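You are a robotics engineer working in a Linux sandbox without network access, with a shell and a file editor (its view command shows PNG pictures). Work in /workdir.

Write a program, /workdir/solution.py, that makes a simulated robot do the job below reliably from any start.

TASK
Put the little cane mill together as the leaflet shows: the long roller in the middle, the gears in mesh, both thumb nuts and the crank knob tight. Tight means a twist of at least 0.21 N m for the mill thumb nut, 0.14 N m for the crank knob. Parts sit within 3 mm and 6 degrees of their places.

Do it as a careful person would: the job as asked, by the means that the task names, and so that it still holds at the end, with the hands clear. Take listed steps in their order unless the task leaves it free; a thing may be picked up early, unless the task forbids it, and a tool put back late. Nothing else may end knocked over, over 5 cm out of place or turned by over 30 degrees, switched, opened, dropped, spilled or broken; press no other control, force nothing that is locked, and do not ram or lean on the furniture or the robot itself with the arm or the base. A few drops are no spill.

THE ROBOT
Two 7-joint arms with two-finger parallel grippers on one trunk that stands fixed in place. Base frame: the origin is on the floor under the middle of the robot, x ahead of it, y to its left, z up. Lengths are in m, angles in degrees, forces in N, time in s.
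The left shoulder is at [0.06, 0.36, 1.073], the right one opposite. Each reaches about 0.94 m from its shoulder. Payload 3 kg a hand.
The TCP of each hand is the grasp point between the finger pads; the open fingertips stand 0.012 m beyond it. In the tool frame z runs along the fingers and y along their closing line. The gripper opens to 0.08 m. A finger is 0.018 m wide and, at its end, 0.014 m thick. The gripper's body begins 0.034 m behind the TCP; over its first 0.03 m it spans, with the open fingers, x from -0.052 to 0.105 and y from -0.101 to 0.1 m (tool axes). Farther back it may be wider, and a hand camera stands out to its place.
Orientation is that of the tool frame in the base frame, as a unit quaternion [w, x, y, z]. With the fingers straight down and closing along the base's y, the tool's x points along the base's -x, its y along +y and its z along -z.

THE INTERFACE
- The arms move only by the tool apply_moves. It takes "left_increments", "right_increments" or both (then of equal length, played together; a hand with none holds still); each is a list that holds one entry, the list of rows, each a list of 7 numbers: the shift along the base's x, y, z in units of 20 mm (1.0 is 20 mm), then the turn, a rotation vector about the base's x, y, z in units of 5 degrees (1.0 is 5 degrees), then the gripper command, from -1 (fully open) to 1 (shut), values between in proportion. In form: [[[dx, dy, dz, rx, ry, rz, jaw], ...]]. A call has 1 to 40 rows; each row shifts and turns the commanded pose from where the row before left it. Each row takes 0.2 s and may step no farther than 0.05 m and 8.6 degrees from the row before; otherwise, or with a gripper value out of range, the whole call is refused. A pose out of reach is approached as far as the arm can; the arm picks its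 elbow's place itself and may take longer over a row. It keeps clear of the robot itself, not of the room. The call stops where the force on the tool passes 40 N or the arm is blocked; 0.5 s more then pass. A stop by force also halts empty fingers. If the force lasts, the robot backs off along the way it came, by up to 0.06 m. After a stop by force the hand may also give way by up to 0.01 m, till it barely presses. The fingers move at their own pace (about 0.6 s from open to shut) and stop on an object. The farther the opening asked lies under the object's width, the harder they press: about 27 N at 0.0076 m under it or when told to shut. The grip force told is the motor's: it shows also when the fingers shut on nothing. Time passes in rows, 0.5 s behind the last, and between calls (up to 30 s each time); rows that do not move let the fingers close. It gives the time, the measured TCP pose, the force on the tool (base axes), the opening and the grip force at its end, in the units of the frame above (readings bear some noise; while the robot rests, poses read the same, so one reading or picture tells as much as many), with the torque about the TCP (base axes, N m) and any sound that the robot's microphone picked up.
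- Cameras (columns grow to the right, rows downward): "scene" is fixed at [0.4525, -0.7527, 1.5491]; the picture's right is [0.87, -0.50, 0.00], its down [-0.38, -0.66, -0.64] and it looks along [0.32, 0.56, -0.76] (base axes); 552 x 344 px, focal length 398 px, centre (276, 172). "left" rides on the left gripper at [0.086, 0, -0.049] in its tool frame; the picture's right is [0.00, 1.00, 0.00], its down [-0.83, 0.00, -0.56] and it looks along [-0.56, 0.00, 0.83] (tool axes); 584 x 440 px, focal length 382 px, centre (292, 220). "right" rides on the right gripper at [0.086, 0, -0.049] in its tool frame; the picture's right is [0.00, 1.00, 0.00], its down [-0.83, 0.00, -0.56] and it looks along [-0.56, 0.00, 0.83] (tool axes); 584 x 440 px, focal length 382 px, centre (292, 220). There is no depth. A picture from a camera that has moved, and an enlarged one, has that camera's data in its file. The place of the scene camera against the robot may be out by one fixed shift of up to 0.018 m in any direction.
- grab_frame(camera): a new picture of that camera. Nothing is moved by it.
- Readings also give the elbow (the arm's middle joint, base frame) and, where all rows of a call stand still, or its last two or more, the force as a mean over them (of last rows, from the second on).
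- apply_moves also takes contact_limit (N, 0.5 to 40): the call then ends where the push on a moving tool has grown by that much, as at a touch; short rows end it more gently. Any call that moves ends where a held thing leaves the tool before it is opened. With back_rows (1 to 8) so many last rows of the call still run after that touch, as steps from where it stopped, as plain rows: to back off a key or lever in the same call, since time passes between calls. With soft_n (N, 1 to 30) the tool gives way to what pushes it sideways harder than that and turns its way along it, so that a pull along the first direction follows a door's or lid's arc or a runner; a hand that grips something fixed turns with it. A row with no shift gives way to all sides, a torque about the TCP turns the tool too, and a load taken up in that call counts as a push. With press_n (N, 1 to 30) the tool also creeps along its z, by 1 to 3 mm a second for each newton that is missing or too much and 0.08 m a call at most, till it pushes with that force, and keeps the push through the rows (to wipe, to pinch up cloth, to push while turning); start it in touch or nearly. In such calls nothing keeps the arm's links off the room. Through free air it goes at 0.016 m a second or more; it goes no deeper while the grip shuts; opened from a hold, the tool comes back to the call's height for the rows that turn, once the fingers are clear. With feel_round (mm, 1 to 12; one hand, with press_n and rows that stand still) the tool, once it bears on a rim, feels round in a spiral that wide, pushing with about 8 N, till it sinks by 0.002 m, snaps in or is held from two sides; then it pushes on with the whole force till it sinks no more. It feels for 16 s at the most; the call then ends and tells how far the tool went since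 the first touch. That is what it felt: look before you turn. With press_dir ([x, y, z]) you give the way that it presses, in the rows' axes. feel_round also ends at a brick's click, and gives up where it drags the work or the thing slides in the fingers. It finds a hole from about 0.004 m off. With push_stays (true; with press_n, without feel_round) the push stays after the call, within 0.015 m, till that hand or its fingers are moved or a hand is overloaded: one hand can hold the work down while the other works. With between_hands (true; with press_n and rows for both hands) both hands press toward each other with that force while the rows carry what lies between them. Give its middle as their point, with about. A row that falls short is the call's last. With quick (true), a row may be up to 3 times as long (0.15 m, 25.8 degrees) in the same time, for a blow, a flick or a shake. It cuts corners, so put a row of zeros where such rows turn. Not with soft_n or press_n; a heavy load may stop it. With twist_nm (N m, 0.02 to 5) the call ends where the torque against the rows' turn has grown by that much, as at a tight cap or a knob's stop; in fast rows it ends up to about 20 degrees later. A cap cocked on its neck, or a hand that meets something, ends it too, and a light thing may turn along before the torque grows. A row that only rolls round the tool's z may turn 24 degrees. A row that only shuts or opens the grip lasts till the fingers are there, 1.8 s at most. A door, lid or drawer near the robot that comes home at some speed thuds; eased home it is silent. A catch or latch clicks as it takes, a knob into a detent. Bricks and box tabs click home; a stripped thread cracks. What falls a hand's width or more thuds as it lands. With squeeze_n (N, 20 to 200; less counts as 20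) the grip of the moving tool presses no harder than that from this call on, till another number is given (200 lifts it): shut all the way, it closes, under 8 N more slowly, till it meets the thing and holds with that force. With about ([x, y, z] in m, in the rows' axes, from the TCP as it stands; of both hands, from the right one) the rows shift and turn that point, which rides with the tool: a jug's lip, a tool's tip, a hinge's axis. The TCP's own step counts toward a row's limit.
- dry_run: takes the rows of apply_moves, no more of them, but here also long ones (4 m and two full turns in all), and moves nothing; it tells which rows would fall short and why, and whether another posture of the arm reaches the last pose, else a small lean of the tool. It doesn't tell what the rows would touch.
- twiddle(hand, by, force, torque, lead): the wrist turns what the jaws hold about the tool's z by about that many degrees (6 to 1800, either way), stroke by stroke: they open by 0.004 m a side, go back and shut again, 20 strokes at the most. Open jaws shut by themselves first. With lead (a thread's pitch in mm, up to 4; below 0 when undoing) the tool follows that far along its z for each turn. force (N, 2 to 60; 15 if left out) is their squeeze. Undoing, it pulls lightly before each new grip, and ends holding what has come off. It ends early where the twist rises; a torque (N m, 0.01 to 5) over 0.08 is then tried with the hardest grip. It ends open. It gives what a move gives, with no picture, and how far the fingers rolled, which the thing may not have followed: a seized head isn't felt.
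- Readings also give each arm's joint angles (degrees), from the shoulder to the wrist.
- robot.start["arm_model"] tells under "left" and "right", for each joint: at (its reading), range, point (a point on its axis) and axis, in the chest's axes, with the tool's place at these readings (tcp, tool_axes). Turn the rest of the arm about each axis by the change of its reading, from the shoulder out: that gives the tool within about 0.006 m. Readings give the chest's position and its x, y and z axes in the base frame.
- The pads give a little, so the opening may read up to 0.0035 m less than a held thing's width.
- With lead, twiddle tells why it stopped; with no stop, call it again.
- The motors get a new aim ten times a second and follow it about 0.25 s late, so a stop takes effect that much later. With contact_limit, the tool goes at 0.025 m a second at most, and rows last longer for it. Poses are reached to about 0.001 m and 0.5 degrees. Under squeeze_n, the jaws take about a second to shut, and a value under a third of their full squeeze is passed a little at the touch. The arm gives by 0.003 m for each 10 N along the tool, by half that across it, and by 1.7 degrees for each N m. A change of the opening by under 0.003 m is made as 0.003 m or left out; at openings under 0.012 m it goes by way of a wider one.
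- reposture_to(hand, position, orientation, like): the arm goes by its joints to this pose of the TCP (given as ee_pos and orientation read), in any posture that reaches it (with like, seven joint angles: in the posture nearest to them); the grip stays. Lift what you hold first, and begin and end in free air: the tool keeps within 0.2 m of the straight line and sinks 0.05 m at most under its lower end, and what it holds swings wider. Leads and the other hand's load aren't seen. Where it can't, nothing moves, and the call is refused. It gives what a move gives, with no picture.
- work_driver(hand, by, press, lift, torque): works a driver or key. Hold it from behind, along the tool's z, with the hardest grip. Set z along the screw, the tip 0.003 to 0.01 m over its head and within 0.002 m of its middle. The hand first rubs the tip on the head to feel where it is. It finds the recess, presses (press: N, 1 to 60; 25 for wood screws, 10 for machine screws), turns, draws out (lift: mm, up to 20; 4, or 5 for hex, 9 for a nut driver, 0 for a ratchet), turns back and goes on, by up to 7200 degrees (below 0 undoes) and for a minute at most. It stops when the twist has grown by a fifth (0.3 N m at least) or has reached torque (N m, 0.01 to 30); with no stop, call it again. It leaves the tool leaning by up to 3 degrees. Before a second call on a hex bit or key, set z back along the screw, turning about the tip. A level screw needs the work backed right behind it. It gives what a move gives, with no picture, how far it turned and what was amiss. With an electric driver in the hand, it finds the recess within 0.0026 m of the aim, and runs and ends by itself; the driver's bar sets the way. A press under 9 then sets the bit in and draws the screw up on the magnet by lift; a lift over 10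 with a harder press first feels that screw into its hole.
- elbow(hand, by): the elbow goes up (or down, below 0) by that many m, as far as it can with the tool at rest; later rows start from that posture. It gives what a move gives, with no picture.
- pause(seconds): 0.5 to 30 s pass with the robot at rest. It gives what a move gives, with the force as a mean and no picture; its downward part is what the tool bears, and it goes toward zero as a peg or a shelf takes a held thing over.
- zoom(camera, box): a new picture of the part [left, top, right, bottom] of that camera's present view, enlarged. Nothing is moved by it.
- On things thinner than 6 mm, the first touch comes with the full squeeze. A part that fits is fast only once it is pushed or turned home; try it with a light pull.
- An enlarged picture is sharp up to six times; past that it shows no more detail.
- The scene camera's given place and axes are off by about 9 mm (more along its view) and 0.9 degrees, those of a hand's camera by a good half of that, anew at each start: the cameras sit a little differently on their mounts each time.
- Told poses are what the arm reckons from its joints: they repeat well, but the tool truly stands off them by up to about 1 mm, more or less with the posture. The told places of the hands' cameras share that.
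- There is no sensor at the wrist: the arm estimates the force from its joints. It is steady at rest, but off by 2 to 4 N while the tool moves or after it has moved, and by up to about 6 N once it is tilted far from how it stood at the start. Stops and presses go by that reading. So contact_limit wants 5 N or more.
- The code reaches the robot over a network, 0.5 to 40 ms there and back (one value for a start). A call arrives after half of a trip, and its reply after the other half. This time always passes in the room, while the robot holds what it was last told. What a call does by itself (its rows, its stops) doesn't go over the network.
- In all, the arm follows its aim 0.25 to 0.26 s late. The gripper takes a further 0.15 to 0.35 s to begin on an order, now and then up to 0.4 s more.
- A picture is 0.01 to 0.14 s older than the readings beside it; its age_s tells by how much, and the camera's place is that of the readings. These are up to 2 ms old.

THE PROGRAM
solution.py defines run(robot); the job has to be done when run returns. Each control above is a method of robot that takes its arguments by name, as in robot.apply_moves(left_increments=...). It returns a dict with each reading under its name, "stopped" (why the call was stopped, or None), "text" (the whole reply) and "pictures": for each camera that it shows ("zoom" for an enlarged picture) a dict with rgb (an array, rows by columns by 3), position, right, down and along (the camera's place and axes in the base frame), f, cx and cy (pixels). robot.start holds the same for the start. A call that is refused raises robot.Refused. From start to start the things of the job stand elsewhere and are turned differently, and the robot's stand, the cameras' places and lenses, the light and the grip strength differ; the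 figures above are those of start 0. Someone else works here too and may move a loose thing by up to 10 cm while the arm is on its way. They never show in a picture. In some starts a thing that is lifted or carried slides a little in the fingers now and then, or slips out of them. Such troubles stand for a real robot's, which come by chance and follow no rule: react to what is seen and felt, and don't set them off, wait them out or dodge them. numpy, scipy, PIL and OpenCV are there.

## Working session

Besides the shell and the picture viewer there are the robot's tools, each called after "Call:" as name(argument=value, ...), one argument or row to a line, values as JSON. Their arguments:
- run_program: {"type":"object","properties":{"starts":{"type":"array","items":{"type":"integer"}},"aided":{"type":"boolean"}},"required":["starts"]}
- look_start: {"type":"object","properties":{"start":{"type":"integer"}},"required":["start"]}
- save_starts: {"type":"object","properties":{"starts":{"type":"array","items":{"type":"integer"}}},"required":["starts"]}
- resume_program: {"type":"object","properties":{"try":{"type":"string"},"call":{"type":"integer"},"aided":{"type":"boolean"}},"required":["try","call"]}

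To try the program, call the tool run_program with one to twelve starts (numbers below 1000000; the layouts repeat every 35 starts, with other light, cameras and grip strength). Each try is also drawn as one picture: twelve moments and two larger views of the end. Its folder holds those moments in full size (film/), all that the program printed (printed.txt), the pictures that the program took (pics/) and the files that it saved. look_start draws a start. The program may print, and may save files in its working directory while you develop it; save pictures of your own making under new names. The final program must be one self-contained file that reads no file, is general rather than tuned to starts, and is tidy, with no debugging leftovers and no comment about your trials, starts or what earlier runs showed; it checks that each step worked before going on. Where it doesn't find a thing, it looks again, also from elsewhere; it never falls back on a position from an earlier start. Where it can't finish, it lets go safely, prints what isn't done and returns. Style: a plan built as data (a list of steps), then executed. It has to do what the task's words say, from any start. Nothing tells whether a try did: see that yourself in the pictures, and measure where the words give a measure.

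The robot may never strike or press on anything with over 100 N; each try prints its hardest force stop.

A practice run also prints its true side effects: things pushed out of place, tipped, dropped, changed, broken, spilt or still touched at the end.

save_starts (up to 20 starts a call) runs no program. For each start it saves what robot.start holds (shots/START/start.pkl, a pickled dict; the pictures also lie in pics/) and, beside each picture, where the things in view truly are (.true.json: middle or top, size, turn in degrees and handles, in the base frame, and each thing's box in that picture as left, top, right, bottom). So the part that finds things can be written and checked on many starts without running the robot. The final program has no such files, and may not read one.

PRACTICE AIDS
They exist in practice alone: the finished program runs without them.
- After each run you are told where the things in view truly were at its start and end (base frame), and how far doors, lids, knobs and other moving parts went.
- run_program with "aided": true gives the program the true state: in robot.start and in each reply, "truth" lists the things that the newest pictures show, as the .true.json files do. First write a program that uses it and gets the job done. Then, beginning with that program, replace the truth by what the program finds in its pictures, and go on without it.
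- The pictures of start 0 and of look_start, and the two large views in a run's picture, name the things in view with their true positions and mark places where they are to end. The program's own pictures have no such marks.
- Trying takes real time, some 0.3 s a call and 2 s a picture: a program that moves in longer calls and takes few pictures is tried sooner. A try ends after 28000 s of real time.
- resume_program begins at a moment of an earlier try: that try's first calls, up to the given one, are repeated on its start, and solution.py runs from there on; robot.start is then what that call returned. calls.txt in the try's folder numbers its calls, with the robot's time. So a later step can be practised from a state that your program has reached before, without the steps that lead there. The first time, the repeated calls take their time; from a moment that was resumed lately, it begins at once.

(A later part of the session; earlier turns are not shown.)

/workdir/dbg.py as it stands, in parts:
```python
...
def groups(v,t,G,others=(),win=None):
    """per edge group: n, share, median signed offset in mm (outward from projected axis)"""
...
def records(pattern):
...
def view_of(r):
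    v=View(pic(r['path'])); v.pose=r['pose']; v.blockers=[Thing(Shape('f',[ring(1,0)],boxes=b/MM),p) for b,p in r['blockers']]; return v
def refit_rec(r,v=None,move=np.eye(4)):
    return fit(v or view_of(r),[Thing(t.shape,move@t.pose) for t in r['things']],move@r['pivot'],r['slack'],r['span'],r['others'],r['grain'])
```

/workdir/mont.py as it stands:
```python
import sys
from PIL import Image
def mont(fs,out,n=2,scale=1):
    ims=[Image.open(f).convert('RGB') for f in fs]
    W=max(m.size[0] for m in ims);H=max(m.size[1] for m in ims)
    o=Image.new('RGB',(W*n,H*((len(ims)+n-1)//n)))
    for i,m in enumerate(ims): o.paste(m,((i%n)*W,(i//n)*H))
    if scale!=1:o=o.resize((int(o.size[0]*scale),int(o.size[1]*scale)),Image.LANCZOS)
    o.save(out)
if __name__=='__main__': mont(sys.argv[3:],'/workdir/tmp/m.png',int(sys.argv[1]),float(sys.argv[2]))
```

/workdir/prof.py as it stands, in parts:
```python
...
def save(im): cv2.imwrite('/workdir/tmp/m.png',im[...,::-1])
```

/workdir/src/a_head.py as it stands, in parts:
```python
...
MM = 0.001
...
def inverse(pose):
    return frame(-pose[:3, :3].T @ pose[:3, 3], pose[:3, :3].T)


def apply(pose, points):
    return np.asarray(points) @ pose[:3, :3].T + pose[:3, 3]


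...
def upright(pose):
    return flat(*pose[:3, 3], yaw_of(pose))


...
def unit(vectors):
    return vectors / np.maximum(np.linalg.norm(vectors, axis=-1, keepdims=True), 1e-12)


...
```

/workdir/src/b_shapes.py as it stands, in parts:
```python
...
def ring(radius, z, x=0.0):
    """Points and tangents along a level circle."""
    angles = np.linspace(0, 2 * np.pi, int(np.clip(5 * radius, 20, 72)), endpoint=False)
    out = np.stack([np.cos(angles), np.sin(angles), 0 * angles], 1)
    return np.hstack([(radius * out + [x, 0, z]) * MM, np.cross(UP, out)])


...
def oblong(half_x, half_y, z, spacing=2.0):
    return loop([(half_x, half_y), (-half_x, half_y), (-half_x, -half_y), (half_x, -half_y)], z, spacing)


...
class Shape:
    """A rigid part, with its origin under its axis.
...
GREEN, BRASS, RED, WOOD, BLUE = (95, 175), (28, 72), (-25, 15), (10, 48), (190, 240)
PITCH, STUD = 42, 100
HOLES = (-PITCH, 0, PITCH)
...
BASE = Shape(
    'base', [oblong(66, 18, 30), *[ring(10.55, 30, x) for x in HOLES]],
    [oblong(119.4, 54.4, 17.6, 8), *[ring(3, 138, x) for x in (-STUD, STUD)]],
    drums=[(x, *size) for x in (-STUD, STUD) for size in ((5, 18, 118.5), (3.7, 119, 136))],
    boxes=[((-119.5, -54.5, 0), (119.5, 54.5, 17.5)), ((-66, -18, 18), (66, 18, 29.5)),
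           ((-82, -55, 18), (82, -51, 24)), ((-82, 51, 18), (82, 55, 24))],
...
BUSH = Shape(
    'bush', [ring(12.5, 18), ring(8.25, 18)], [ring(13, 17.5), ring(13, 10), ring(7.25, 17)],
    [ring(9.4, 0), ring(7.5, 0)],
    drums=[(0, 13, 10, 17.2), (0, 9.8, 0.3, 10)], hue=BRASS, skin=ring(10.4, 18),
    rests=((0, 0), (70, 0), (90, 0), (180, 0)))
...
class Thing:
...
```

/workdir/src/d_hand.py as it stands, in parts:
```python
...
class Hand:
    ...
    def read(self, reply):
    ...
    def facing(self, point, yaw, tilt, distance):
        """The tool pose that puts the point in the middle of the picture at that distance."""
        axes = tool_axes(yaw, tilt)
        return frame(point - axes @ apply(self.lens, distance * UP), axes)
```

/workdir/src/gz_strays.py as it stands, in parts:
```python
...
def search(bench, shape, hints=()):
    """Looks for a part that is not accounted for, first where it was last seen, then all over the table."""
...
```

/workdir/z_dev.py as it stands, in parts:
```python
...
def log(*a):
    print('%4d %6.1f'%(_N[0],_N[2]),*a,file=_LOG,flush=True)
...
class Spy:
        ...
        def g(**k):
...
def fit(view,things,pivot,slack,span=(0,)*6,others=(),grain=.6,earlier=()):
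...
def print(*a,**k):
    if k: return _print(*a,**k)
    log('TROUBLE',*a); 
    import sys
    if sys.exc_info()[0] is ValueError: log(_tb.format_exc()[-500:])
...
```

```bash
cd /workdir && cat > st1.py <<'E'
import re,glob,sys,collections,numpy as np
S=collections.defaultdict(list)
for d in sorted(glob.glob('runs/0[345]*_*')):
    try: L=open(d+'/log.txt').read().split('\n')
    except: continue
    step=None;first=False;g=None
    for l in L:
        m=re.search(r'STEP \d+ fit the (.*) at (\S+) mm, (\d+)',l)
        if m: step=(m.group(1),'mid' if m.group(2)=='+0' else 'out',m.group(3)); first=True
        m=re.search(r'fit gauge .* (\d\.\d+) d',l)
        if m: g=float(m.group(1))
        m=re.search(r'lower short (\S+) dxy \[ *(\S+) +(\S+?) *\].* t(\d+)\]',l)
        if m and first and step:
            first=False; S[step+(int(round(int(m.group(4))/6.)*6) if 'roller' in step[0] else int(round(int(m.group(4)),-1)),)].append((float(m.group(1)),d[5:8]))
for k in sorted(S):
    if 'gear' in k[0]: continue
    v=np.array([x for x,_ in S[k]]); print(k,len(v),'stuck %d'%(v>5.5).sum(), collections.Counter(r for x,r in S[k] if x>5.5).most_common(4))
E
python3 st1.py
```

```text
('bush', 'mid', '110', 0) 1 stuck 0 []
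('bush', 'mid', '110', 20) 23 stuck 0 []
('bush', 'mid', '110', 30) 7 stuck 3 [('031', 3)]
('bush', 'mid', '110', 40) 1 stuck 0 []
('bush', 'mid', '20', 0) 1 stuck 0 []
('bush', 'mid', '20', 10) 10 stuck 1 [('031', 1)]
('bush', 'mid', '20', 20) 26 stuck 13 [('042', 5), ('031', 3), ('052', 3), ('051', 2)]
('bush', 'out', '110', 0) 18 stuck 0 []
('bush', 'out', '110', 10) 46 stuck 2 [('031', 1), ('051', 1)]
('bush', 'out', '20', 0) 27 stuck 1 [('031', 1)]
('bush', 'out', '20', 10) 23 stuck 9 [('031', 4), ('051', 2), ('052', 2), ('042', 1)]
('bush', 'out', '20', 20) 27 stuck 11 [('042', 4), ('031', 3), ('052', 3), ('051', 1)]
('crank', 'mid', '142', 0) 20 stuck 0 []
('crank', 'mid', '142', 10) 2 stuck 0 []
('crank', 'mid', '142', 40) 1 stuck 0 []
('crank knob', 'mid', '162', 0) 23 stuck 5 [('042', 3), ('051', 1), ('052', 1)]
('long roller', 'mid', '22', 12) 5 stuck 0 []
('long roller', 'mid', '22', 18) 9 stuck 0 []
('long roller', 'mid', '22', 24) 8 stuck 0 []
('long roller', 'mid', '22', 30) 5 stuck 2 [('052', 2)]
('long roller', 'mid', '22', 48) 1 stuck 1 [('052', 1)]
('long roller', 'mid', '23', 18) 2 stuck 0 []
('long roller', 'mid', '23', 24) 3 stuck 0 []
('long roller', 'mid', '23', 30) 1 stuck 0 []
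('short roller', 'out', '22', 12) 43 stuck 1 [('052', 1)]
('short roller', 'out', '22', 18) 12 stuck 1 [('051', 1)]
('short roller', 'out', '22', 24) 7 stuck 0 []
('short roller', 'out', '22', 54) 1 stuck 1 [('052', 1)]
('short roller', 'out', '23', 12) 5 stuck 0 []
('short roller', 'out', '23', 18) 6 stuck 0 []
('short roller', 'out', '23', 24) 1 stuck 0 []
('spacer', 'out', '18', 10) 20 stuck 0 []
('spacer', 'out', '18', 20) 42 stuck 1 [('052', 1)]
('spacer', 'out', '18', 30) 2 stuck 0 []
('spacer', 'out', '18', 40) 1 stuck 0 []
('thumb nut', 'out', '128', 0) 63 stuck 4 [('042', 3), ('052', 1)]
('top plate', 'mid', '110', 0) 32 stuck 4 [('052', 2), ('042', 1), ('051', 1)]
```

```bash
cd /workdir && cat > st2.py <<'E'
import re,glob,sys,collections,numpy as np
rows=[]
for d in sorted(glob.glob('runs/0[345]*_*')):
    try: T=open(d+'/log.txt').read()
    except: continue
    for blk in T.split(' STEP ')[1:]:
        if not re.match(r'[3-6] fit the bush at \S+ mm, 20',blk): continue
        blk=blk.split('TROUBLE')[0]
        lo=re.findall(r'lower short (\S+) dxy \[ *(\S+) +(\S+?) *\].* y(\S+) t(\d+)\]',blk)
        if not lo: continue
        lo=np.array(lo,float); ck=re.search(r'fit check bush (\S+) d \[ *(\S+) +(\S+) +(\S+?) *\]',blk)
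        ih=re.findall(r'in hand \[ *(\S+) +(\S+) +(\S+?) *\]',blk); g=re.findall(r'fit gauge bush (\S+) d \[ *(\S+) +(\S+) +(\S+?) *\] \[ *(\S+) +(\S+) +(\S+?) *\]',blk)
        z=re.search(r'sight_closely base \S+ d.*\[\S+ \S+ (\S+) y',blk)
        y=np.radians(lo[0,3]); R=np.array([[np.cos(y),np.sin(y)],[-np.sin(y),np.cos(y)]])
        if lo[0,4]>14: rows.append((d[5:],lo[0,4],lo[0,0],*(R@lo[0,1:3]),len(lo),*(R@lo[-1,1:3]),lo[-1,0],float(z.group(1)) if z else 0,float(g[0][0]),float(g[0][5])))
rows.sort(key=lambda r:r[2]>5)
print('run tilt short0 dx0 dy0 n dxN dyN shortN zbase gshare gtilt')
for r in rows[::1]: print(r[0].replace('_start','/'),' '.join('%.1f'%v for v in r[1:-2]),'%.2f %.1f'%r[-2:])
E
python3 st2.py | awk 'NR==1 || NR%2==0 || $3>5'; grep -n "^BUSH\|^BASE\|^LONG_ROLLER\|^SHORT_ROLLER\|^def roller" -A6 src/b_shapes.py | head -70
```

```text
run tilt short0 dx0 dy0 n dxN dyN shortN zbase gshare gtilt
031/13 20.0 0.8 -0.4 -0.6 1.0 -0.4 -0.6 0.8 728.8 0.81 0.1
042/11 20.0 0.6 -0.3 -0.2 1.0 -0.3 -0.2 0.6 729.7 0.86 -0.1
042/18 20.0 0.8 -1.0 -0.1 1.0 -1.0 -0.1 0.8 729.4 0.82 0.2
042/4 20.0 0.4 0.4 0.7 1.0 0.4 0.7 0.4 729.6 0.86 -0.0
042/9 20.0 0.7 -0.5 -0.6 1.0 -0.5 -0.6 0.7 729.1 0.38 -1.3
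051/20 20.0 0.5 -0.1 0.2 1.0 -0.1 0.2 0.5 729.8 0.85 -0.0
051/21 20.0 0.4 -0.2 -0.2 1.0 -0.2 -0.2 0.4 729.8 0.87 -0.1
051/25 20.0 0.0 0.2 -0.0 1.0 0.2 -0.0 0.0 729.4 0.89 -0.1
051/27 20.0 0.2 -0.3 0.4 1.0 -0.3 0.4 0.2 729.9 0.83 -0.0
051/30 20.0 0.5 0.2 -0.2 1.0 0.2 -0.2 0.5 729.5 0.86 -0.1
052/32 21.0 1.0 0.1 0.6 1.0 0.1 0.6 1.0 729.5 0.86 0.0
052/36 20.0 0.3 -0.1 -0.3 1.0 -0.1 -0.3 0.3 729.5 0.81 0.1
052/38 20.0 0.8 -0.3 0.2 1.0 -0.3 0.2 0.8 729.5 0.86 -0.0
052/42 20.0 0.5 0.0 -0.4 1.0 0.0 -0.4 0.5 730.0 0.82 0.0
031/13 20.0 10.0 0.3 0.4 2.0 -5.0 0.1 3.0 729.1 0.83 0.1
031/3 21.0 8.5 -0.4 0.1 2.0 -1.8 0.7 -0.0 729.2 0.81 0.1
031/3 20.0 10.5 0.9 -0.6 2.0 -2.3 0.2 0.5 728.7 0.89 0.1
031/4 20.0 9.8 -0.3 -0.8 2.0 -0.8 -0.5 0.6 729.9 0.85 -0.0
042/11 20.0 9.5 0.1 -0.7 2.0 -0.4 -0.4 0.6 729.8 0.86 -0.1
042/19 20.0 10.6 1.1 -0.2 2.0 -3.2 0.7 3.6 728.7 0.87 0.1
042/2 20.0 10.1 0.3 0.1 2.0 -1.7 1.1 -0.5 728.2 0.89 -0.0
042/2 21.0 10.4 0.6 -0.1 3.0 -0.7 -0.8 0.5 728.1 0.87 0.2
042/20 21.0 10.8 -0.0 -0.7 2.0 -3.2 0.1 2.4 729.2 0.84 -0.1
042/20 21.0 10.4 0.8 -0.5 2.0 -1.9 -0.6 0.5 729.4 0.84 0.6
042/21 20.0 10.1 0.7 0.3 2.0 -1.7 -0.8 0.6 730.0 0.86 -0.2
042/24 20.0 9.8 0.5 -0.3 2.0 0.1 -0.3 0.6 728.3 0.84 0.0
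042/9 20.0 9.3 -0.5 -0.6 2.0 -0.9 -0.5 0.2 729.1 0.80 0.0
051/16 20.0 10.9 -0.2 0.6 4.0 -1.8 -0.5 1.0 729.0 0.85 0.0
051/29 20.0 8.8 -0.2 0.2 2.0 -1.8 0.2 0.3 730.5 0.88 0.2
051/30 20.0 10.2 1.0 -0.3 2.0 -4.0 0.8 2.8 729.5 0.86 0.2
052/31 20.0 10.0 0.9 0.2 2.0 -4.4 0.6 2.8 729.0 0.80 0.0
052/32 20.0 9.1 0.1 -0.5 2.0 -3.1 0.4 2.8 729.6 0.87 0.1
052/34 20.0 9.9 0.2 -0.4 2.0 -1.7 -0.6 0.2 729.2 0.84 0.3
052/34 20.0 10.5 1.0 0.2 3.0 -5.0 -1.0 4.3 729.0 0.82 0.1
052/41 21.0 10.1 0.2 -0.6 2.0 -0.9 0.6 -0.9 730.3 0.83 0.1
052/41 20.0 10.5 0.6 0.2 3.0 -5.8 -0.7 3.3 729.5 0.81 0.1
111:BASE = Shape(
112-    'base', [oblong(66, 18, 30), *[ring(10.55, 30, x) for x in HOLES]],
113-    [oblong(119.4, 54.4, 17.6, 8), *[ring(3, 138, x) for x in (-STUD, STUD)]],
114-    drums=[(x, *size) for x in (-STUD, STUD) for size in ((5, 18, 118.5), (3.7, 119, 136))],
115-    boxes=[((-119.5, -54.5, 0), (119.5, 54.5, 17.5)), ((-66, -18, 18), (66, 18, 29.5)),
116-           ((-82, -55, 18), (82, -51, 24)), ((-82, 51, 18), (82, 55, 24))],
117-    period=180, hue=GREEN, skin=oblong(60, 14, 30, 8))
118:BASE_OUTLINE = Shape(
119-    'base', [oblong(119.4, 54.4, 17.6)], boxes=BASE.boxes / MM, period=180, hue=GREEN, skin=oblong(110, 45, 18, 12))
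120:BUSH = Shape(
121-    'bush', [ring(12.5, 18), ring(8.25, 18)], [ring(13, 17.5), ring(13, 10), ring(7.25, 17)],
122-    [ring(9.4, 0), ring(7.5, 0)],
123-    drums=[(0, 13, 10, 17.2), (0, 9.8, 0.3, 10)], hue=BRASS, skin=ring(10.4, 18),
124-    rests=((0, 0), (70, 0), (90, 0), (180, 0)))
125-ROLLER_EDGES = [ring(20, 84.1), ring(7, 85), ring(7, 103.5), ring(20, 16)]
126-ROLLER_UNDERSIDE = [ring(19.2, 15.4), ring(7, 15.4), ring(5.7, 0.3)]
--
128:SHORT_ROLLER = Shape(
129-    'short roller', [ring(19.2, 85)], ROLLER_EDGES + square_end(105, 120.2), ROLLER_UNDERSIDE,
130-    drums=ROLLER_DRUMS, boxes=[((-4.9, -4.9, 104), (4.9, 4.9, 120.2)), ((-3.5, -3.5, 120), (3.5, 3.5, 122.7))],
131-    period=90, rests=((0, 0), (90, 0)))
132:LONG_ROLLER = Shape(
133-    'long roller', [ring(19.2, 85)], ROLLER_EDGES + square_end(105, 132.2) + [ring(2, 147.6)], ROLLER_UNDERSIDE,
134-    drums=ROLLER_DRUMS + [(0, 2.8, 135, 147.3)],
135-    boxes=[((-4.9, -4.9, 104), (4.9, 4.9, 132.2)), ((-3.5, -3.5, 132), (3.5, 3.5, 134.7))],
136-    period=90, rests=((0, 0), (90, 0)))
137-SPACER = Shape(
138-    'spacer', [ring(9.6, 92), ring(6.2, 92)], [ring(10, 91.6), ring(5.3, 91.1), ring(10, 0.4), ring(6.2, 0)],
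```

```bash
cd /workdir && cat > st3.py <<'E'
import re,glob,sys,collections,numpy as np
S=collections.defaultdict(list)
for d in sorted(glob.glob('runs/0[345]*_*')):
    try: T=open(d+'/log.txt').read()
    except: continue
    for blk in T.split(' STEP ')[1:]:
        m=re.match(r'\d+ fit the (.*) at (\S+) mm, (\d+)',blk)
        if not m or 'TROUBLE' in blk: continue
        lo=re.findall(r'lower short (\S+) dxy \[ *(\S+) +(\S+?) *\].* y(\S+) t(\d+)\]',blk)
        ck=re.search(r'fit check .* (\d\.\d+) d \[ *(\S+) +(\S+) +(\S+?) *\].*y(\S+) l',blk)
        if not lo or not ck or float(ck.group(1))<.8: continue
        lo=np.array(lo,float); c=np.array(ck.groups(),float)
        y=np.radians(lo[0,3]-c[4]); R=np.array([[np.cos(y),np.sin(y)],[-np.sin(y),np.cos(y)]])
        y=np.radians(lo[0,3]); Q=np.array([[np.cos(y),np.sin(y)],[-np.sin(y),np.cos(y)]])
        S[m.group(1),m.group(3),int(round(lo[0,4],-1)),bool(lo[0,0]>5.5)].append([*(R@c[1:3]),c[3],lo[-1,0],*(Q@lo[0,1:3]),*(Q@lo[-1,1:3])])
print('check dx dy dz | short | first dx dy | last dx dy')
for k in sorted(S):
    v=np.array(S[k])
    if len(v)>3 and 'gear' not in k[0]: print(k,len(v),np.round(v.mean(0),2),'sd',np.round(v.std(0)[[0,2,3]],2))
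E
python3 st3.py
```

```text
check dx dy dz | short | first dx dy | last dx dy
('bush', '110', 0, False) 17 [-0.36  0.07  0.17  0.2   0.21 -0.01  0.21 -0.01] sd [0.61 0.67 0.67]
('bush', '110', 10, False) 44 [-0.44 -0.05  0.22  0.29 -0.01 -0.03 -0.01 -0.03] sd [0.73 0.62 0.63]
('bush', '110', 20, False) 21 [ 0.34  0.12 -0.5  -0.4   0.14 -0.1   0.14 -0.1 ] sd [0.65 0.54 0.55]
('bush', '110', 30, False) 4 [-0.7   0.55  0.7   0.72 -0.18  0.54 -0.18  0.54] sd [1.27 0.91 1.03]
('bush', '20', 0, False) 24 [0.01 0.11 0.26 0.22 0.36 0.05 0.36 0.05] sd [0.44 0.27 0.26]
('bush', '20', 10, False) 19 [0.02 0.18 0.24 0.36 0.08 0.07 0.08 0.07] sd [0.39 0.4  0.36]
('bush', '20', 10, True) 8 [-1.47 -0.04  0.89  0.77 -0.06 -0.21 -1.49 -0.16] sd [0.4  0.28 0.23]
('bush', '20', 20, False) 27 [-0.14 -0.01  0.56  0.51 -0.23 -0.01 -0.23 -0.01] sd [0.34 0.38 0.34]
('bush', '20', 20, True) 18 [-1.25  0.06  0.57  0.84  0.22 -0.25 -1.87 -0.04] sd [0.67 0.27 1.11]
('crank', '142', 0, False) 9 [ 0.9   0.05  0.38 -0.01 -0.04  0.08 -0.04  0.08] sd [0.37 0.63 0.29]
('crank knob', '162', 0, False) 16 [ 0.27 -0.34  1.66  0.94  0.76 -0.15  0.76 -0.15] sd [0.57 0.33 0.34]
('crank knob', '162', 0, True) 5 [ 1.26 -0.6   1.48  0.6   0.18 -0.01  2.57 -0.46] sd [0.78 0.43 0.49]
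('long roller', '22', 10, False) 4 [ 0.5  -0.05 -1.1  -0.25 -0.14 -0.   -0.14 -0.  ] sd [0.61 0.35 0.57]
('long roller', '22', 20, False) 16 [ 0.4  -0.   -0.78  0.12  0.28  0.09  0.28  0.09] sd [0.58 0.26 0.41]
('short roller', '22', 10, False) 39 [ 0.11 -0.11  0.04  0.24  0.35 -0.02  0.36 -0.03] sd [0.53 0.9  0.93]
('short roller', '22', 20, False) 17 [ 0.58  0.07 -0.3  -0.05  0.25 -0.01  0.25 -0.01] sd [0.57 0.55 0.67]
('short roller', '23', 10, False) 5 [-0.2  -0.34 -0.98 -0.44  0.1  -0.09  0.1  -0.09] sd [0.5 0.8 0.6]
('short roller', '23', 20, False) 5 [ 0.38 -0.34 -1.2  -1.1   0.32 -0.2   0.32 -0.2 ] sd [0.39 0.11 0.2 ]
('spacer', '18', 10, False) 20 [-1.22 -0.01  1.22  1.41 -0.4   0.05 -0.4   0.05] sd [0.58 0.73 0.66]
('spacer', '18', 20, False) 37 [-0.99  0.01  0.71  0.91 -0.27 -0.02 -0.27 -0.03] sd [1.02 0.88 0.89]
('thumb nut', '128', 0, False) 56 [-0.28  0.02 -0.21 -0.09 -0.12  0.   -0.12  0.  ] sd [0.53 0.44 0.48]
('thumb nut', '128', 0, True) 4 [-1.12  0.47  0.15  0.25  0.25  0.14 -0.7   0.4 ] sd [0.4  0.32 0.42]
('top plate', '110', 0, False) 18 [-0.32 -0.29  0.62  1.02 -0.    0.04 -0.1  -0.02] sd [0.8  0.96 1.39]
('top plate', '110', 0, True) 4 [-1.3  -0.53  1.5   0.95 -0.24  0.51 -1.27 -0.28] sd [0.39 0.48 0.22]
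```

```bash
cd /workdir && cat dbg.py | cut -c1-220; sed -n '/^def fit(/,/^def settle_alike/p' src/c_vision.py; ls runs/052_start31 | grep -E "^o03(2[0-9]|3[0-9])"
```

```text
import glob,pickle,time
exec(''.join(open(f).read() for f in sorted(glob.glob('/workdir/src/[a-y]*_*.py'))))
np.set_printoptions(precision=2,suppress=True,linewidth=150)
def mount(fix): return frame(fix[:3],Rotation.from_rotvec(fix[3:6]).as_matrix())
def ld(run,n):
    p=pickle.load(open(glob.glob(f'/workdir/runs/{run}*')[0]+f'/{n}.pkl','rb'))
    return View(p,mount(np.load('/workdir/fix'+p['hand'][0].upper()+'.npy')))
def over(v,things,others=(),sc=1,txt=None):
    im=cv2.resize(v.rgb,None,fx=sc,fy=sc,interpolation=cv2.INTER_CUBIC)
    if things:
      for u in v.project(v.visible(things,others)[:,:3])*sc: cv2.circle(im,(int(u[0]*16-8),int(u[1]*16-8)),12,(255,0,255),-1,cv2.LINE_AA,4)
    if txt: cv2.putText(im,txt,(3,16),0,.55,(255,255,0),2)
    return im
def sheet(ims,n=3,sc=1,out='/workdir/tmp/m.png'):
    H=max(i.shape[0] for i in ims);W=max(i.shape[1] for i in ims)
    o=np.zeros((H*((len(ims)+n-1)//n),W*n,3),np.uint8)
    for k,i in enumerate(ims):o[k//n*H:k//n*H+i.shape[0],k%n*W:k%n*W+i.shape[1]]=i
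    if sc!=1:o=cv2.resize(o,None,fx=sc,fy=sc,interpolation=cv2.INTER_AREA)
    cv2.imwrite(out,o[...,::-1])
def ps(p): return '[%.1f %.1f %.1f y%.1f l%.1f]'%(*(p[:3,3]*1e3),yaw_of(p),lean_of(p))
import json
from PIL import Image
def pic(path,mount=np.eye(4)):
    j=json.load(open(path.replace('.png','.json')));j['rgb']=np.array(Image.open(path).convert('RGB'));return j
def groups(v,t,G,others=(),win=None):
    """per edge group: n, share, median signed offset in mm (outward from projected axis)"""
    k=v.scale(t.hull)*MM
    for name,E in G:
        e=carried(t.pose,E);e=e[v.shows(e[:,:3])];e=e[v.unhidden(e[:,:3],[t,*others])]
        if len(e)<3: continue
        px,n,off,st=v.crossings(e,win or 1.2*k);o,w=pick_crossings(off,st,np.zeros(len(e)),.7*k)
        c=v.project(apply(t.pose,E[:,:3].mean(0)*[1,1,1] if np.ptp(E[:,2])<1e-6 else np.c_[0*E[:,:2],E[:,2]].mean(0)))
        sg=np.sign(((px-c)*n).sum(1));o=o*sg/k;ok=w>.2
        print('   %-14s n%3d found %.2f  off %s'%(name,len(e),ok.mean(),np.percentile(o[ok],[15,50,85]).round(2) if ok.any() else ''))
import zlib,os,collections
SH={s.name:s for s in list(globals().values()) if isinstance(s,Shape) and s is not BASE_OUTLINE}
def records(pattern):
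    for folder in sorted(glob.glob('/workdir/runs/'+pattern)):
        if not os.path.exists(folder+'/fits.pkl'): continue
        if os.path.exists(folder+'/crc.pkl'): crc=pickle.load(open(folder+'/crc.pkl','rb'))
        else:
            crc={zlib.crc32(np.array(Image.open(p).convert('RGB')).tobytes()):p for p in glob.glob(folder+'/pics/*.png')}; pickle.dump(crc,open(folder+'/crc.pkl','wb'))
        f=open(folder+'/fits.pkl','rb')
        while True:
            try: r=pickle.load(f)
            except Exception: break
            if r['crc'] in crc:
                r['path']=crc[r['crc']]; r['run']=os.path.basename(folder)
                r['things']=[Thing(SH[n],p) for n,p in r['things']]; r['others']=[Thing(SH[n],p) for n,p in r['others']]
                yield r
def view_of(r):
    v=View(pic(r['path'])); v.pose=r['pose']; v.blockers=[Thing(Shape('f',[ring(1,0)],boxes=b/MM),p) for b,p in r['blockers']]; return v
def refit_rec(r,v=None,move=np.eye(4)):
    return fit(v or view_of(r),[Thing(t.shape,move@t.pose) for t in r['things']],move@r['pivot'],r['slack'],r['span'],r['others'],r['grain'])
def fit(view, things, pivot, slack, span=(0,) * 6, others=(), grain=0.6, earlier=()):
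    """Moves the things as one body till their edges lie on the picture's, and on those of any earlier views.

    slack is how far the body may be expected to be off and span how far it is searched for, both as
    three shifts (mm) and three turns (degrees) in the pivot's frame. Returns the motion and the share
    of the edges that were found.
    """
    def edges_after(one, step):
        motion = nudges(pivot, step)[0]
        edges = one.visible([Thing(t.shape, motion @ t.pose) for t in things], others)
        return carried(inverse(motion), edges)

    def pixels_at(one, edges, steps):
        moves = nudges(pivot, steps)
        return one.project(edges[:, :3] @ moves[:, :3, :3].transpose(0, 2, 1) + moves[:, None, :3, 3])

    step, slack = np.zeros(6), np.maximum(in_si(slack), 1e-7)
    edges = edges_after(view, step)
    if any(span) and len(edges) >= 15:
        step = sweep(view, edges, pivot, in_si(span), grain * MM)
    for in_pixels, in_mm in ((1.5, 0.6), (1.0, 0.3), (0.7, 0.13)):
        probes = []
        for one in (*earlier, view):
            edges = edges_after(one, step)
            if len(edges) < 15:
                return np.eye(4), 0.0
            spread = max(in_pixels, in_mm * MM * one.scale(edges[:, :3]))
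            probes.append((one, edges, spread, one.crossings(carried(nudges(pivot, step)[0], edges), 3 * spread)))
        for _ in range(6):
            stiffness, pull = np.eye(6), -step / slack
            for one, edges, spread, (start, normals, offsets, strengths) in probes:
                places = ((pixels_at(one, edges, np.vstack([step, step + 1e-6 * np.eye(6)])) - start) * normals).sum(2)
                seen, weights = pick_crossings(offsets, strengths, places[0], spread)
                slopes = (places[1:] - places[0]).T / 1e-6 * slack
                weights = weights / spread ** 2 * min(1.0, 150 / len(edges))
                stiffness += slopes.T @ (slopes * weights[:, None])
                pull += slopes.T @ (weights * (seen - places[0]))
            step = step + slack * np.linalg.solve(stiffness, pull)
    motion = nudges(pivot, step)[0]
    return motion, float(view.bears_out(carried(motion, edges)).mean())


def settle(view, thing, slack, span=(0,) * 6, others=(), grain=0.6):
    """fit for one part, about the middle of its top: the part as seen and the share of edges found."""
    pivot = thing.pose @ frame(thing.shape.height * UP)
    motion, share = fit(view, [thing], pivot, slack, span, others, grain)
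    return Thing(thing.shape, motion @ thing.pose), share


def settle_alike(view, thing, slack, span=(0,) * 6, others=()):
o0323_19.jpg
o0324_20.jpg
o0329_21.jpg
o0339_22.jpg
o0339_23.jpg
```

```bash
cd /workdir && python3 mont.py 2 1.0 runs/052_start31/o0323_19.jpg runs/052_start31/o0324_20.jpg runs/052_start31/o0339_22.jpg runs/052_start31/o0349_2*.jpg
```

```text
(no output)
```

View /workdir/tmp/m.png

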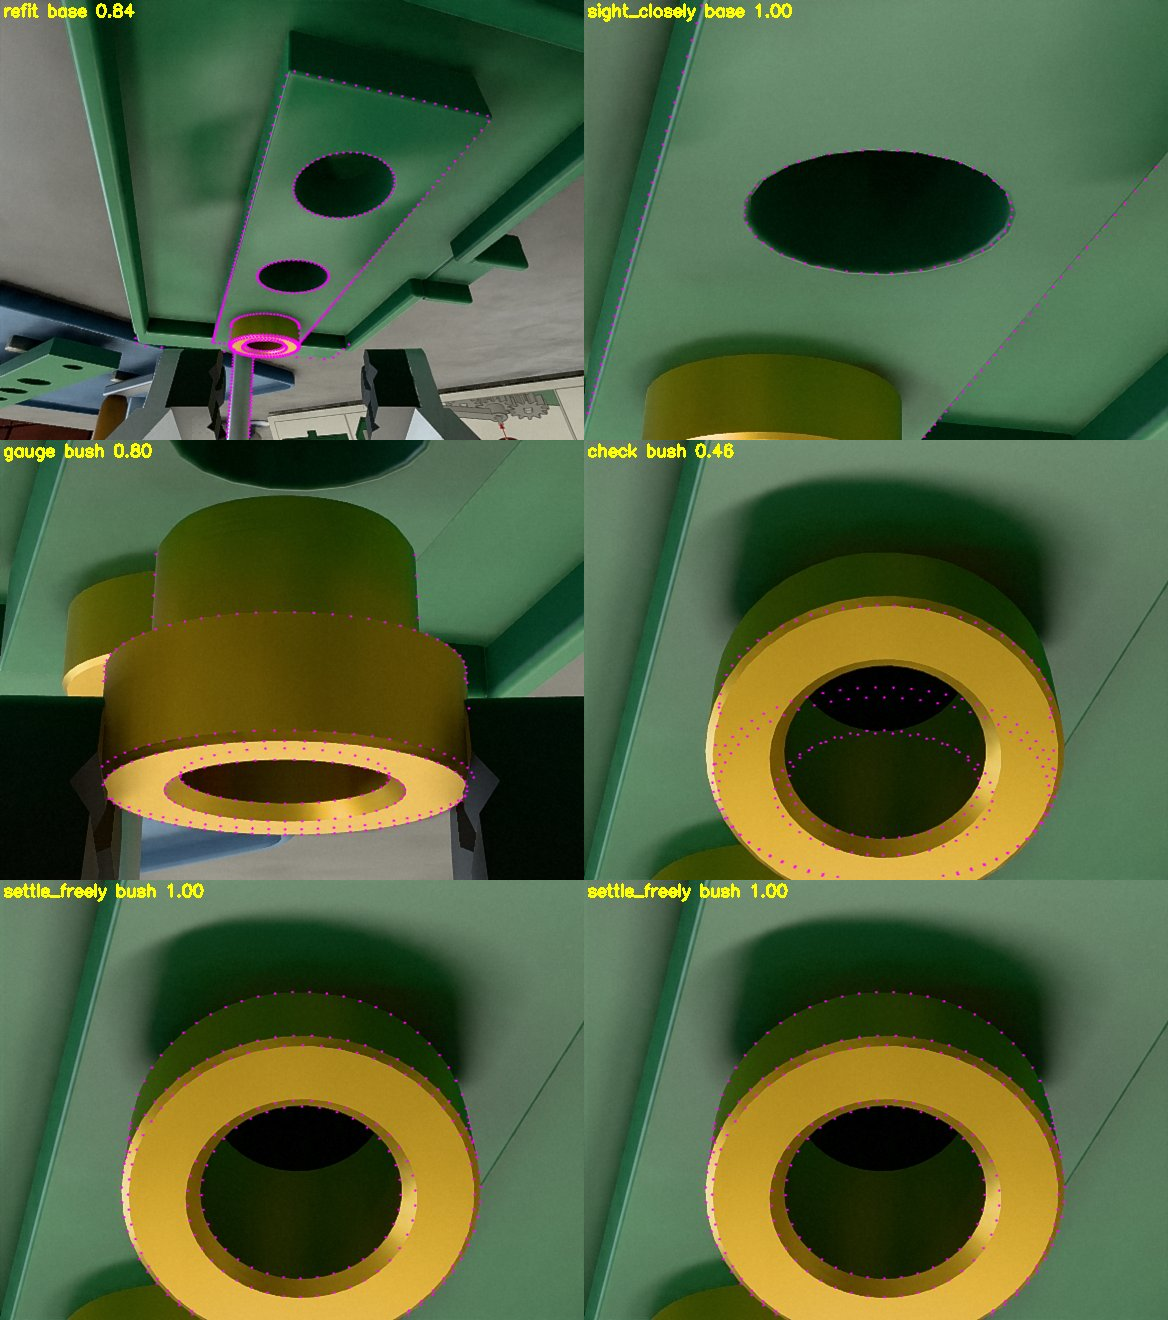

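```bash
cd /workdir && cat > e3.py <<'E'
from dbg import *
import multiprocessing as mp
def one(folder):
    R=list(records(os.path.basename(folder))); out=[]
    for i,r in enumerate(R):
        if r['who'][-1]=='sight_closely' and r['things'][0].shape is BASE:
            nx=[q for q in R[i+1:i+12] if q['who'][-1]=='check']
            if not nx or nx[0]['things'][0].shape is not BUSH: continue
            c=nx[0]; m,s=refit_rec(c)
            if s<.85: continue
            top=apply(m@c['things'][0].pose,[0,0,.010])
            v=view_of(r); base=r['things'][0].pose
            x=round(apply(inverse(base),top)[0]/.042)*.042
            hole=apply(base,[x,0,.030]); ray=unit(hole-v.pose[:3,3]); h=unit(ray*[1,1,0])
            res=[np.degrees(np.arccos(-ray[2]))]
            for slack,span in (((1,1,.1,0,0,0),(2,2,0,0,0,0)),((1,1,2,0,0,0),(2,2,0,0,0,0)),((1,1,4,.3,.3,.5),(2,2,0,0,0,0))):
                m2,s2=fit(v,r['things'],r['pivot'],slack,span,r['others'],.3); d=top-apply(m2,hole); res+=[d@h*1e3,d[2]*1e3]
            out.append(res)
    return out
if __name__=='__main__':
    F=sorted(glob.glob('runs/05[12]_*')+glob.glob('runs/042_*'))
    o=np.array(sum(mp.Pool(4).map(one,F),[])); np.save('tmp/e3.npy',o)
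    for lo,hi in ((0,50),(50,58),(58,90)):
        q=o[(o[:,0]>=lo)&(o[:,0]<hi)]; print(lo,len(q),q.mean(0),q.std(0))
E
nproc; time python3 e3.py
```

```text
2
0 25 [45.97  0.05  0.24 -1.02  1.29 -1.19  1.34] [1.76 0.44 0.25 0.71 0.47 0.58 0.34]
50 28 [53.77 -0.2   0.35 -1.04  0.92 -1.02  0.91] [1.31 0.67 0.41 0.58 0.34 0.59 0.36]
58 43 [61.59 -0.43  0.59 -0.98  0.88 -1.05  0.92] [1.92 0.65 0.36 0.57 0.36 0.59 0.37]
real	0m39.667s
user	1m8.764s
sys	0m4.491s
```

```bash
cd /workdir && cat > e3.py <<'E'
from dbg import *
import multiprocessing as mp
def mk(a,b,r):
    return Shape('base', [oblong(a, b, 30), *[ring(r, 30, x) for x in HOLES]],
    [oblong(119.4, 54.4, 17.6, 8), *[ring(3, 138, x) for x in (-STUD, STUD)]],
    drums=[(x, *size) for x in (-STUD, STUD) for size in ((5, 18, 118.5), (3.7, 119, 136))],
    boxes=BASE.boxes/MM, period=180, hue=GREEN, skin=oblong(60, 14, 30, 8))
V=[mk(66,18,10.55),mk(65.7,17.7,10.55),mk(66,18,10.4),mk(65.75,17.75,10.45)]
def one(folder):
    R=list(records(os.path.basename(folder))); out=[]
    for i,r in enumerate(R):
        if r['who'][-1]=='sight_closely' and r['things'][0].shape is BASE and R[i-1]['who'][-1]=='refit':
            nx=[q for q in R[i+1:i+12] if q['who'][-1]=='check']
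            if not nx or nx[0]['things'][0].shape is not BUSH: continue
            c=nx[0]; m,s=refit_rec(c)
            if s<.85: continue
            top=apply(m@c['things'][0].pose,[0,0,.010]); w=R[i-1]; vw=view_of(w); v=view_of(r); res=[]
            for B in V:
                m,s=fit(vw,[Thing(B,w['things'][0].pose)]+w['things'][1:],w['pivot'],w['slack'],w['span'])
                base=upright(m@w['pivot'])@inverse(w['pivot'])@w['things'][0].pose
                x=round(apply(inverse(base),top)[0]/.042)*.042
                hole=apply(base,[x,0,.030]); ray=unit(hole-v.pose[:3,3]); h=unit(ray*[1,1,0])
                m2,s2=fit(v,[Thing(B,base)],v.facing(hole),r['slack'],r['span'],r['others'],.3); d=top-apply(m2,hole); res+=[d@h*1e3,s2]
            out.append([np.degrees(np.arccos(-ray[2]))]+res)
    return out
if __name__=='__main__':
    F=sorted(glob.glob('runs/05[12]_*')+glob.glob('runs/042_*'))
    o=np.array(sum(mp.Pool(2).map(one,F),[]))
    for lo,hi in ((0,50),(50,58),(58,90)):
        q=o[(o[:,0]>=lo)&(o[:,0]<hi)]; print(lo,len(q),q.mean(0),q.std(0)[1::2])
E
time python3 e3.py
```

```text
0 25 [45.95  0.05  0.83  0.11  0.98  0.    0.72  0.08  0.93] [0.44 0.52 0.43 0.53]
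50 28 [53.78 -0.2   0.84  0.02  0.94 -0.19  0.78 -0.01  0.93] [0.67 0.66 0.69 0.69]
58 43 [61.62 -0.43  0.93  0.26  0.97 -0.29  0.88  0.24  0.96] [0.65 0.54 0.63 0.56]
real	0m50.392s
user	1m19.996s
sys	0m8.613s
```

```bash
cd /workdir && cat src/gz_strays.py
```

```text
# ---------------------------------------------------------------- parts that have gone astray

ROUND = [turn('z', yaw) for yaw in range(0, 360, 15)]
TEETH, SIDES, FACES = ROUND[1::2], ROUND[::12], [turn('x', 90), turn('x', -90)]
HOLDS = {  # where a part can be gripped however it lies: its width, the x and z there (mm), and the hand's turns
    BUSH: [(26, 0, 11, ROUND), (26, 0, 14, ROUND), (18, 0, 9, FACES)],
    NUT: [(30, 0, 5, ROUND), (30, 0, 9, ROUND), (14, 0, 7, FACES)],
    KNOB: [(28, 0, 8, ROUND), (17, 0, 8.5, FACES)],
    GEAR: [(47.3, 0, 7, TEETH), (14, 0, 7, FACES)],
    SPACER: [(20, 0, z, ROUND) for z in (16, 46, 76)],
    **{roller: [(40, 0, z, ROUND) for z in (30, 52, 75)] for roller in ROLLERS},
    PLATE: [(width, x, 5, ways) for x in (-20, 20) for width, ways in ((40, SIDES), (10, FACES))],
    CRANK: [(21, 74, 42, ROUND), (16, 40, 11, SIDES), (7.4, 40, 11, FACES), (15, 0, 7.5, FACES)]}
RIGHTS_ITSELF = {BUSH: 25, NUT: 36, KNOB: 40, GEAR: 45, PLATE: 10, CRANK: 8}  # from this lean, when let go
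STANDS = {SHORT_ROLLER: 0.016, LONG_ROLLER: 0.016, SPACER: 0.04, PLATE: 0.008, CRANK: 0.008}  # the depth of their stands
TURNED_OVER = (BUSH, NUT, KNOB)  # what can come to rest upside down
TILE = 0.06  # the side of the squares in which the table is searched
SURE = 5.5  # the evidence at which a search ends


def ranked(views, seeds, known, reach, least):
    """The seeds fitted to these views, each with its evidence, the likeliest first.

    Those of which a view shows less than the least share are left out.
    """
    found = []
    for seed in seeds:
        thing = settle_freely(views[-1], seed, known, reach, views[:-1])[0]
        eased = [settle(view, thing, (0.5, 0.5, 0.5, 0.7, 0.7, 0.7), others=known)[0] for view in views]
        shares, counts = np.transpose([view.evidence(one, known) for view, one in zip(views, eased)])
        if shares.min() > least and thing.hull[:, 2].min() > TABLE - 0.02 / len(views) ** 2 and not any(
                separation(thing, other) < 0.008 for other in known if other.shape is thing.shape):
            found.append(((shares - 0.55) @ np.sqrt(counts), thing))
    return sorted(found, key=first, reverse=True)


def second_view(bench, hand, thing, before, known):
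    """An enlarged picture of the part from another side than before, or None if the hand gets to no such place."""
    def worth(pose):
        camera = hand.camera_at(pose)
        change = np.linalg.norm(unit(camera.eye - thing.middle) - unit(before.eye - thing.middle))
        return len(camera.visible([thing], known)) * min(change, 0.6) * (1 - pose[2, 2] * 3) * (hand.strain(pose) < 0.8)

    poses = [hand.facing(thing.middle, yaw, tilt, 0.28) for yaw in range(-120, 121, 30) for tilt in (-20, -8, 8, 24)]
    best = max(poses, key=worth)
    if not worth(best):
        return None
    bench.hover(hand, best)
    return hand.look(thing.hull, margin=0.015)


def confirm(bench, hand, view, seeds):
    """The parts that the seeds turn out to be when seen enlarged from two sides, each with its evidence."""
    known, leads, found = bench.mill + bench.loose, [], []
    seeds = [seed for seed in seeds if view.shows(seed.middle, 10)]
    for _, thing in ranked([view], seeds[:12], known, 0.7, 0.7 * CONVINCING):
        if len(leads) < 3 and all(separation(thing, lead) > 0.025 for lead, _, _ in leads):
            close = hand.look(thing.hull, margin=0.01)
            rivals = [seed for seed in seeds if separation(thing, seed) < 0.015][:5]
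            leads.append((thing, close, ranked([close], [thing, *rivals], known, 1.0, 0.85 * CONVINCING)[:3]))
    for _, close, rivals in leads:
        if rivals and all(evidence < SURE for evidence, _ in found):
            second = second_view(bench, hand, rivals[0][1], close, known)
            found += ranked([close, second], [thing for _, thing in rivals], known, 0.7, CONVINCING)[:1] if second else []
    return found


def search(bench, shape, hints=()):
    """Looks for a part that is not accounted for, first where it was last seen, then all over the table."""
    around = bench.last_seen[:2]
    grid = sorted(itertools.product((0.64, 0.86), np.arange(-0.7, 0.6, 0.21)), key=lambda spot: np.linalg.norm(around - spot))
    stations = [(around + (ahead, 0), yaw) for ahead, yaw in ((0.02, 0), (0.06, 70), (0.06, -70))] + [(spot, 0) for spot in grid]
    floor = np.array(list(itertools.product(np.arange(TABLE_EDGE, 1.05, TILE), np.arange(-0.85, 0.8, TILE), [TRAY + 0.004])))
    decks = [part for part in bench.mill if part.shape is PLATE]
    spots = np.vstack([floor, *[apply(deck.pose, [x * MM, 0, 0.018]) for deck in decks for x in range(-120, 121, 60)]])
    found = []
    for (x, y), yaw in stations:
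        hand = min(bench.hands.values(), key=lambda one: abs(one.shoulder[1] - y) + (9 if one.held else 0))
        hand.jaws(WIDEST)
        view, known = bench.view_of(hand, (min(x, 0.9), y, TRAY), 0.33, yaw), bench.mill + bench.loose
        standing = [thing for thing, _ in candidates(view, shape, LEVELS.get(shape, TRAY), most=10)
                    if not any(overlap(thing, other) for other in known)]
        near = spots[view.shows(spots, -15) & (np.linalg.norm(spots - view.eye, axis=1) < 0.5)]
        seeds = standing[:2] + [Thing(shape, pose) for pose in hints] + strays(view, shape, near, known, TILE)
        found += confirm(bench, hand, view, seeds)
        if any(evidence > SURE for evidence, _ in found):
            break
    thing = max(found, key=first, default=(0, None))[1]
    return Thing(shape, upright(thing.pose)) if thing and lean_of(thing.pose) < 3.5 else thing


def find_the_fallen(bench):
    """Searches for the parts that the survey did not find standing, so that the hands keep clear of them."""
    for name, stock in STOCK.items():
        for shape in filter(bench.misses, stock):
            bench.last_seen = bench.trays[name].mean(0)
            thing = search(bench, shape)
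            bench.loose += [thing] if thing else []


def is_on_mill(bench, thing):
    return bool((np.abs(apply(inverse(bench.base), thing.middle)[:2]) < (0.12, 0.055)).all())


def is_handy(bench, hand, thing):
    """Whether the part stands upright, off the mill, where this hand can take it in its usual way."""
    if lean_of(thing.pose) > 9 or thing.hull[:, 2].min() > TRAY + 0.02 or is_on_mill(bench, thing):
        return False
    grip, here = GRIPS[thing.shape], nearby(bench.obstacles(but=thing), thing.pose)
    return any(awkwardness(hand, pose @ tool, grip.width * MM + 2 * GAP, here) < 10
               for tool in grip.poses() for pose in turns(thing.pose, thing.shape.period))


def clears_floor(tool, width, floor):
    """Whether the fingers stay off that level, and the rest of the hand off the trays' rims."""
    return apply(tool, corners(finger_boxes(width)))[:, 2].min() > floor + 0.0005 and \
        apply(tool, corners(HAND_BOXES))[:, 2].min() > TRAY + 0.011


def any_holds(thing):
    """The widths, and the tool's poses in the part's frame, at which it can be gripped as it lies."""
    floor = thing.hull[:, 2].min()
    for width, x, z, ways in HOLDS[thing.shape]:
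        for way, tilt in itertools.product(ways, range(-180, 180, 6)):
            axes = way @ tool_axes(0, tilt)
            _, closing, pointing = (thing.pose[:3, :3] @ axes)[2]
            if pointing > -0.64 or abs(closing) > 0.45:
                continue
            for back in (0, 0.004, 0.008, 0.011)[:3 if ways is ROUND and abs(closing) > 0.14 else 4]:
                tool = frame(np.array([x, 0, z]) * MM - back * axes[:, 2], axes)
                if clears_floor(thing.pose @ tool, width * MM + 2 * GAP, floor) and clearance(tool, None, thing.shape.hull) > 0.002:
                    yield width * MM, tool
                    break


def setting_down(shape, tool, width, lying):
    """The penalties and the part's poses, at yaw 0 on a floor at 0, in which the tool can set it down."""
    for tilt in range(-60, 61, 3):
        pose = frame(rotation=tool_axes(0, tilt) @ tool[:3, :3].T)
        pose = shifted(pose, -apply(pose, shape.hull)[:, 2].min() * UP)
        lean, most = lean_of(pose), RIGHTS_ITSELF.get(shape, 0)
        if clears_floor(shifted(pose @ tool, TRAY * UP), width + 2 * GAP, TRAY):
            if lean < most:
                yield lean / most + abs(tilt) / 90, pose
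            elif lean < 9:
                level = shifted(upright(pose), -pose[2, 3] * UP)
                yield lean / 9, level
            elif lying and abs(lean - 90) < 20:
                yield 4 + abs(lean - 90) / 20 + abs(tilt) / 90 + 100 * apply(pose, shape.middle)[2], pose


def next_holds(shape, pose):
    """The widths and the tool's poses, in the part's frame, by which a part that rests like this is taken next."""
    if lean_of(pose) < 45:
        return [(GRIPS[shape].width * MM, turned @ tool) for tool in GRIPS[shape].poses() for turned in turns(np.eye(4), shape.period)]
    return [(width, tool) for width, tool in any_holds(Thing(shape, shifted(pose, TRAY * UP)))
            if any(setting_down(shape, tool, width, lying=False))]


def free_places(bench, shape, pose, but):
    """The penalties, poses and stands' depths at which a part can rest like this: on a tray or beside one."""
    vacant = [home for home in bench.homes if not any(overlap(home, thing) for thing in bench.loose if thing is not but)]
    for home in vacant:
        if home.shape is shape and shape in STANDS and lean_of(pose) < 0.1:
            yield from ((0, seat, STANDS[shape]) for seat in turns(home.pose, shape.period if shape in (PLATE, CRANK) else 0))
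    if shape in ROLLERS and lean_of(pose) < 45:
        return
    stands = [home.hull[home.hull[:, 2] < TRAY + 0.025] for home in bench.homes if home.shape in STANDS]
    clutter = cKDTree(np.vstack([bench.obstacles(but), *stands]))
    spots = [(0.5 * (home.shape is not shape), (*home.pose[:2, 3], TRAY)) for home in vacant if home.shape not in STANDS]
    for outline, x, gap in itertools.product(bench.trays.values(), (0.63, 0.68, 0.73, 0.78), (0.04, 0.08)):
        spots += [(1, (x, y, TABLE)) for y in (outline[:, 1].min() - gap, outline[:, 1].max() + gap)]
    centred = shifted(pose, -apply(pose, shape.middle) * [1, 1, 0])
    for (penalty, spot), yaw in itertools.product(spots, range(0, 360, 30)):
        seat = flat(*spot, yaw) @ centred
        hull = apply(seat, shape.hull[::5])
        inside = np.max([[cv2.pointPolygonTest(outline, point[:2], True) for point in hull] for outline in bench.trays.values()], 0)
        level = inside.min() > 0.01 if spot[2] == TRAY else -0.13 < inside.min() and inside.max() < -0.012
        if level and hull[:, 0].min() > TABLE_EDGE + 0.025 and clutter.query(hull)[0].min() > 0.01:
            yield penalty, seat, 0.0


def resting_place(bench, hand, shape, tool, width, pose, but=None):
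    """The cost, the pose and the stand's depth of the best place for a part that is set down like this.

    From 10 on, the part could not be taken again from there.
    """
    others, holds, places = bench.obstacles(but), next_holds(shape, pose), []
    for penalty, seat, depth in free_places(bench, shape, pose, but):
        cost = awkwardness(hand, seat @ tool, width + 2 * GAP, nearby(others, seat))
        places += [(penalty + cost + bench.whim(), seat, depth)] if cost < 10 else []
    places.sort(key=first)
    standing = lean_of(pose) < 45
    takers = [one for one in bench.hands.values() if shape in STOCK[one.name] or not standing]
    for cost, seat, depth in places[:40]:
        rest, here = upright(seat) if standing else seat, nearby(others, seat)
        if any(awkwardness(taker, rest @ hold, span + 2 * GAP, here) < 1.3 for span, hold in holds for taker in takers):
            return min(cost, 9), seat, depth
    return (10, *places[0][1:]) if places else (99, None, 0)


def set_down(bench, hand, seat, depth):
    """Carries the load to that pose, in a stand of that depth or on a tray, and lets go."""
    hover = shifted(seat, (depth + HOVER) * UP)
    bench.travel(hand, hover @ inverse(hand.held.pose))
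    if depth and gauge(hand, bench.loose):
        hand.home_in(hover @ inverse(hand.held.pose), pace=0.005, spin=3)
    (feed if depth else lower)(hand, seat, depth + 0.004)
    release(bench, hand)


def turn_over(bench, hand):
    """Passes the load, held upside down, to the other hand, which takes it from its top. Returns that hand."""
    other, shape = bench.other(hand), hand.held.shape
    grip = GRIPS[shape]
    gauge(hand, [])
    meeting = frame((0.62, 0, 1.1), turn('x', -90 * hand.side) @ FINGERS_DOWN)
    tool = hand.held.pose @ next(grip.poses())
    crosswise = min(turns(tool, 3), key=lambda pose: np.linalg.norm(pose[:3, 0] - (0, hand.side, 0)))
    other.jaws(grip.width * MM + 2 * GAP)
    bench.park(other)
    bench.park(hand)
    hand.home_in(meeting)
    goal = hand.pose @ crosswise
    other.home_in(goal @ frame(-0.08 * UP), goal @ frame(-0.025 * UP))
    if other.go(goal, pace=0.005, contact_limit=9) or not other.closes_on(grip.width * MM):
        other.jaws(grip.width * MM + 2 * GAP)
        other.move(goal @ frame(-0.08 * UP))
        bench.park(other)
        raise Trouble(f'the hands do not meet at the {shape.name}')
    other.hold(hand.load)
    hand.let_go(hand.width + 2 * GAP)
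    hand.move(meeting @ frame(-0.1 * UP), pace=0.02)
    bench.park(hand)
    bench.park(other)
    gauge(other, [])
    return other


def put_away(bench, hand):
    """Sets down what the hand holds, upright if it can."""
    if hand.held.pose[2, 2] > 0.6 and hand.held.shape in TURNED_OVER:
        hand = turn_over(bench, hand)
    shape, tool = hand.held.shape, inverse(hand.held.pose)
    ways = sorted(setting_down(shape, tool, hand.width, True), key=first)[:3]
    _, seat, depth = min((resting_place(bench, hand, shape, tool, hand.width, pose) for _, pose in ways),
                         key=first, default=(99, None, 0))
    if seat is None:
        raise Trouble(f'there is no place for the {shape.name}')
    set_down(bench, hand, seat, depth)


def set_right(bench, thing):
    """Moves the part to a free place: upright if one grip or a change of hands allows that, else on its side.

    Returns False if no hand gets at it.
    """
    shape, here = thing.shape, nearby(bench.obstacles(but=thing), thing.pose)
    options = []
    for width, tool in any_holds(thing):
        _, closing, pointing = (thing.pose @ tool)[2, :3]
        ways = [(0, None)] if lean_of(thing.pose) > 150 else sorted(setting_down(shape, tool, width, True), key=first)[:1]
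        for (penalty, pose), hand in itertools.product(ways, bench.hands.values()):
            cost = awkwardness(hand, thing.pose @ tool, width + 2 * GAP, here) + bench.whim()
            if cost < 10:
                options.append((cost + penalty + pointing + 2 * abs(closing) + (shape not in STOCK[hand.name]),
                                hand, width, tool, pose))
    for _, hand, width, tool, pose in sorted(options, key=first)[:40]:
        cost, seat, depth = (0, thing.pose, 0) if pose is None else resting_place(bench, hand, shape, tool, width, pose, thing)
        if cost < 10:
            bench.park(bench.other(hand))
            poses = [thing.pose @ tool, seat @ tool]
            if hand.can_reach(*[shifted(pose, height * UP) for pose in poses for height in (0.12, 0, 0.12)]):
                take(bench, hand, thing, tool, width)
                if pose is None:
                    put_away(bench, hand)
                else:
                    set_down(bench, hand, seat, depth)
                return True
    return False
```

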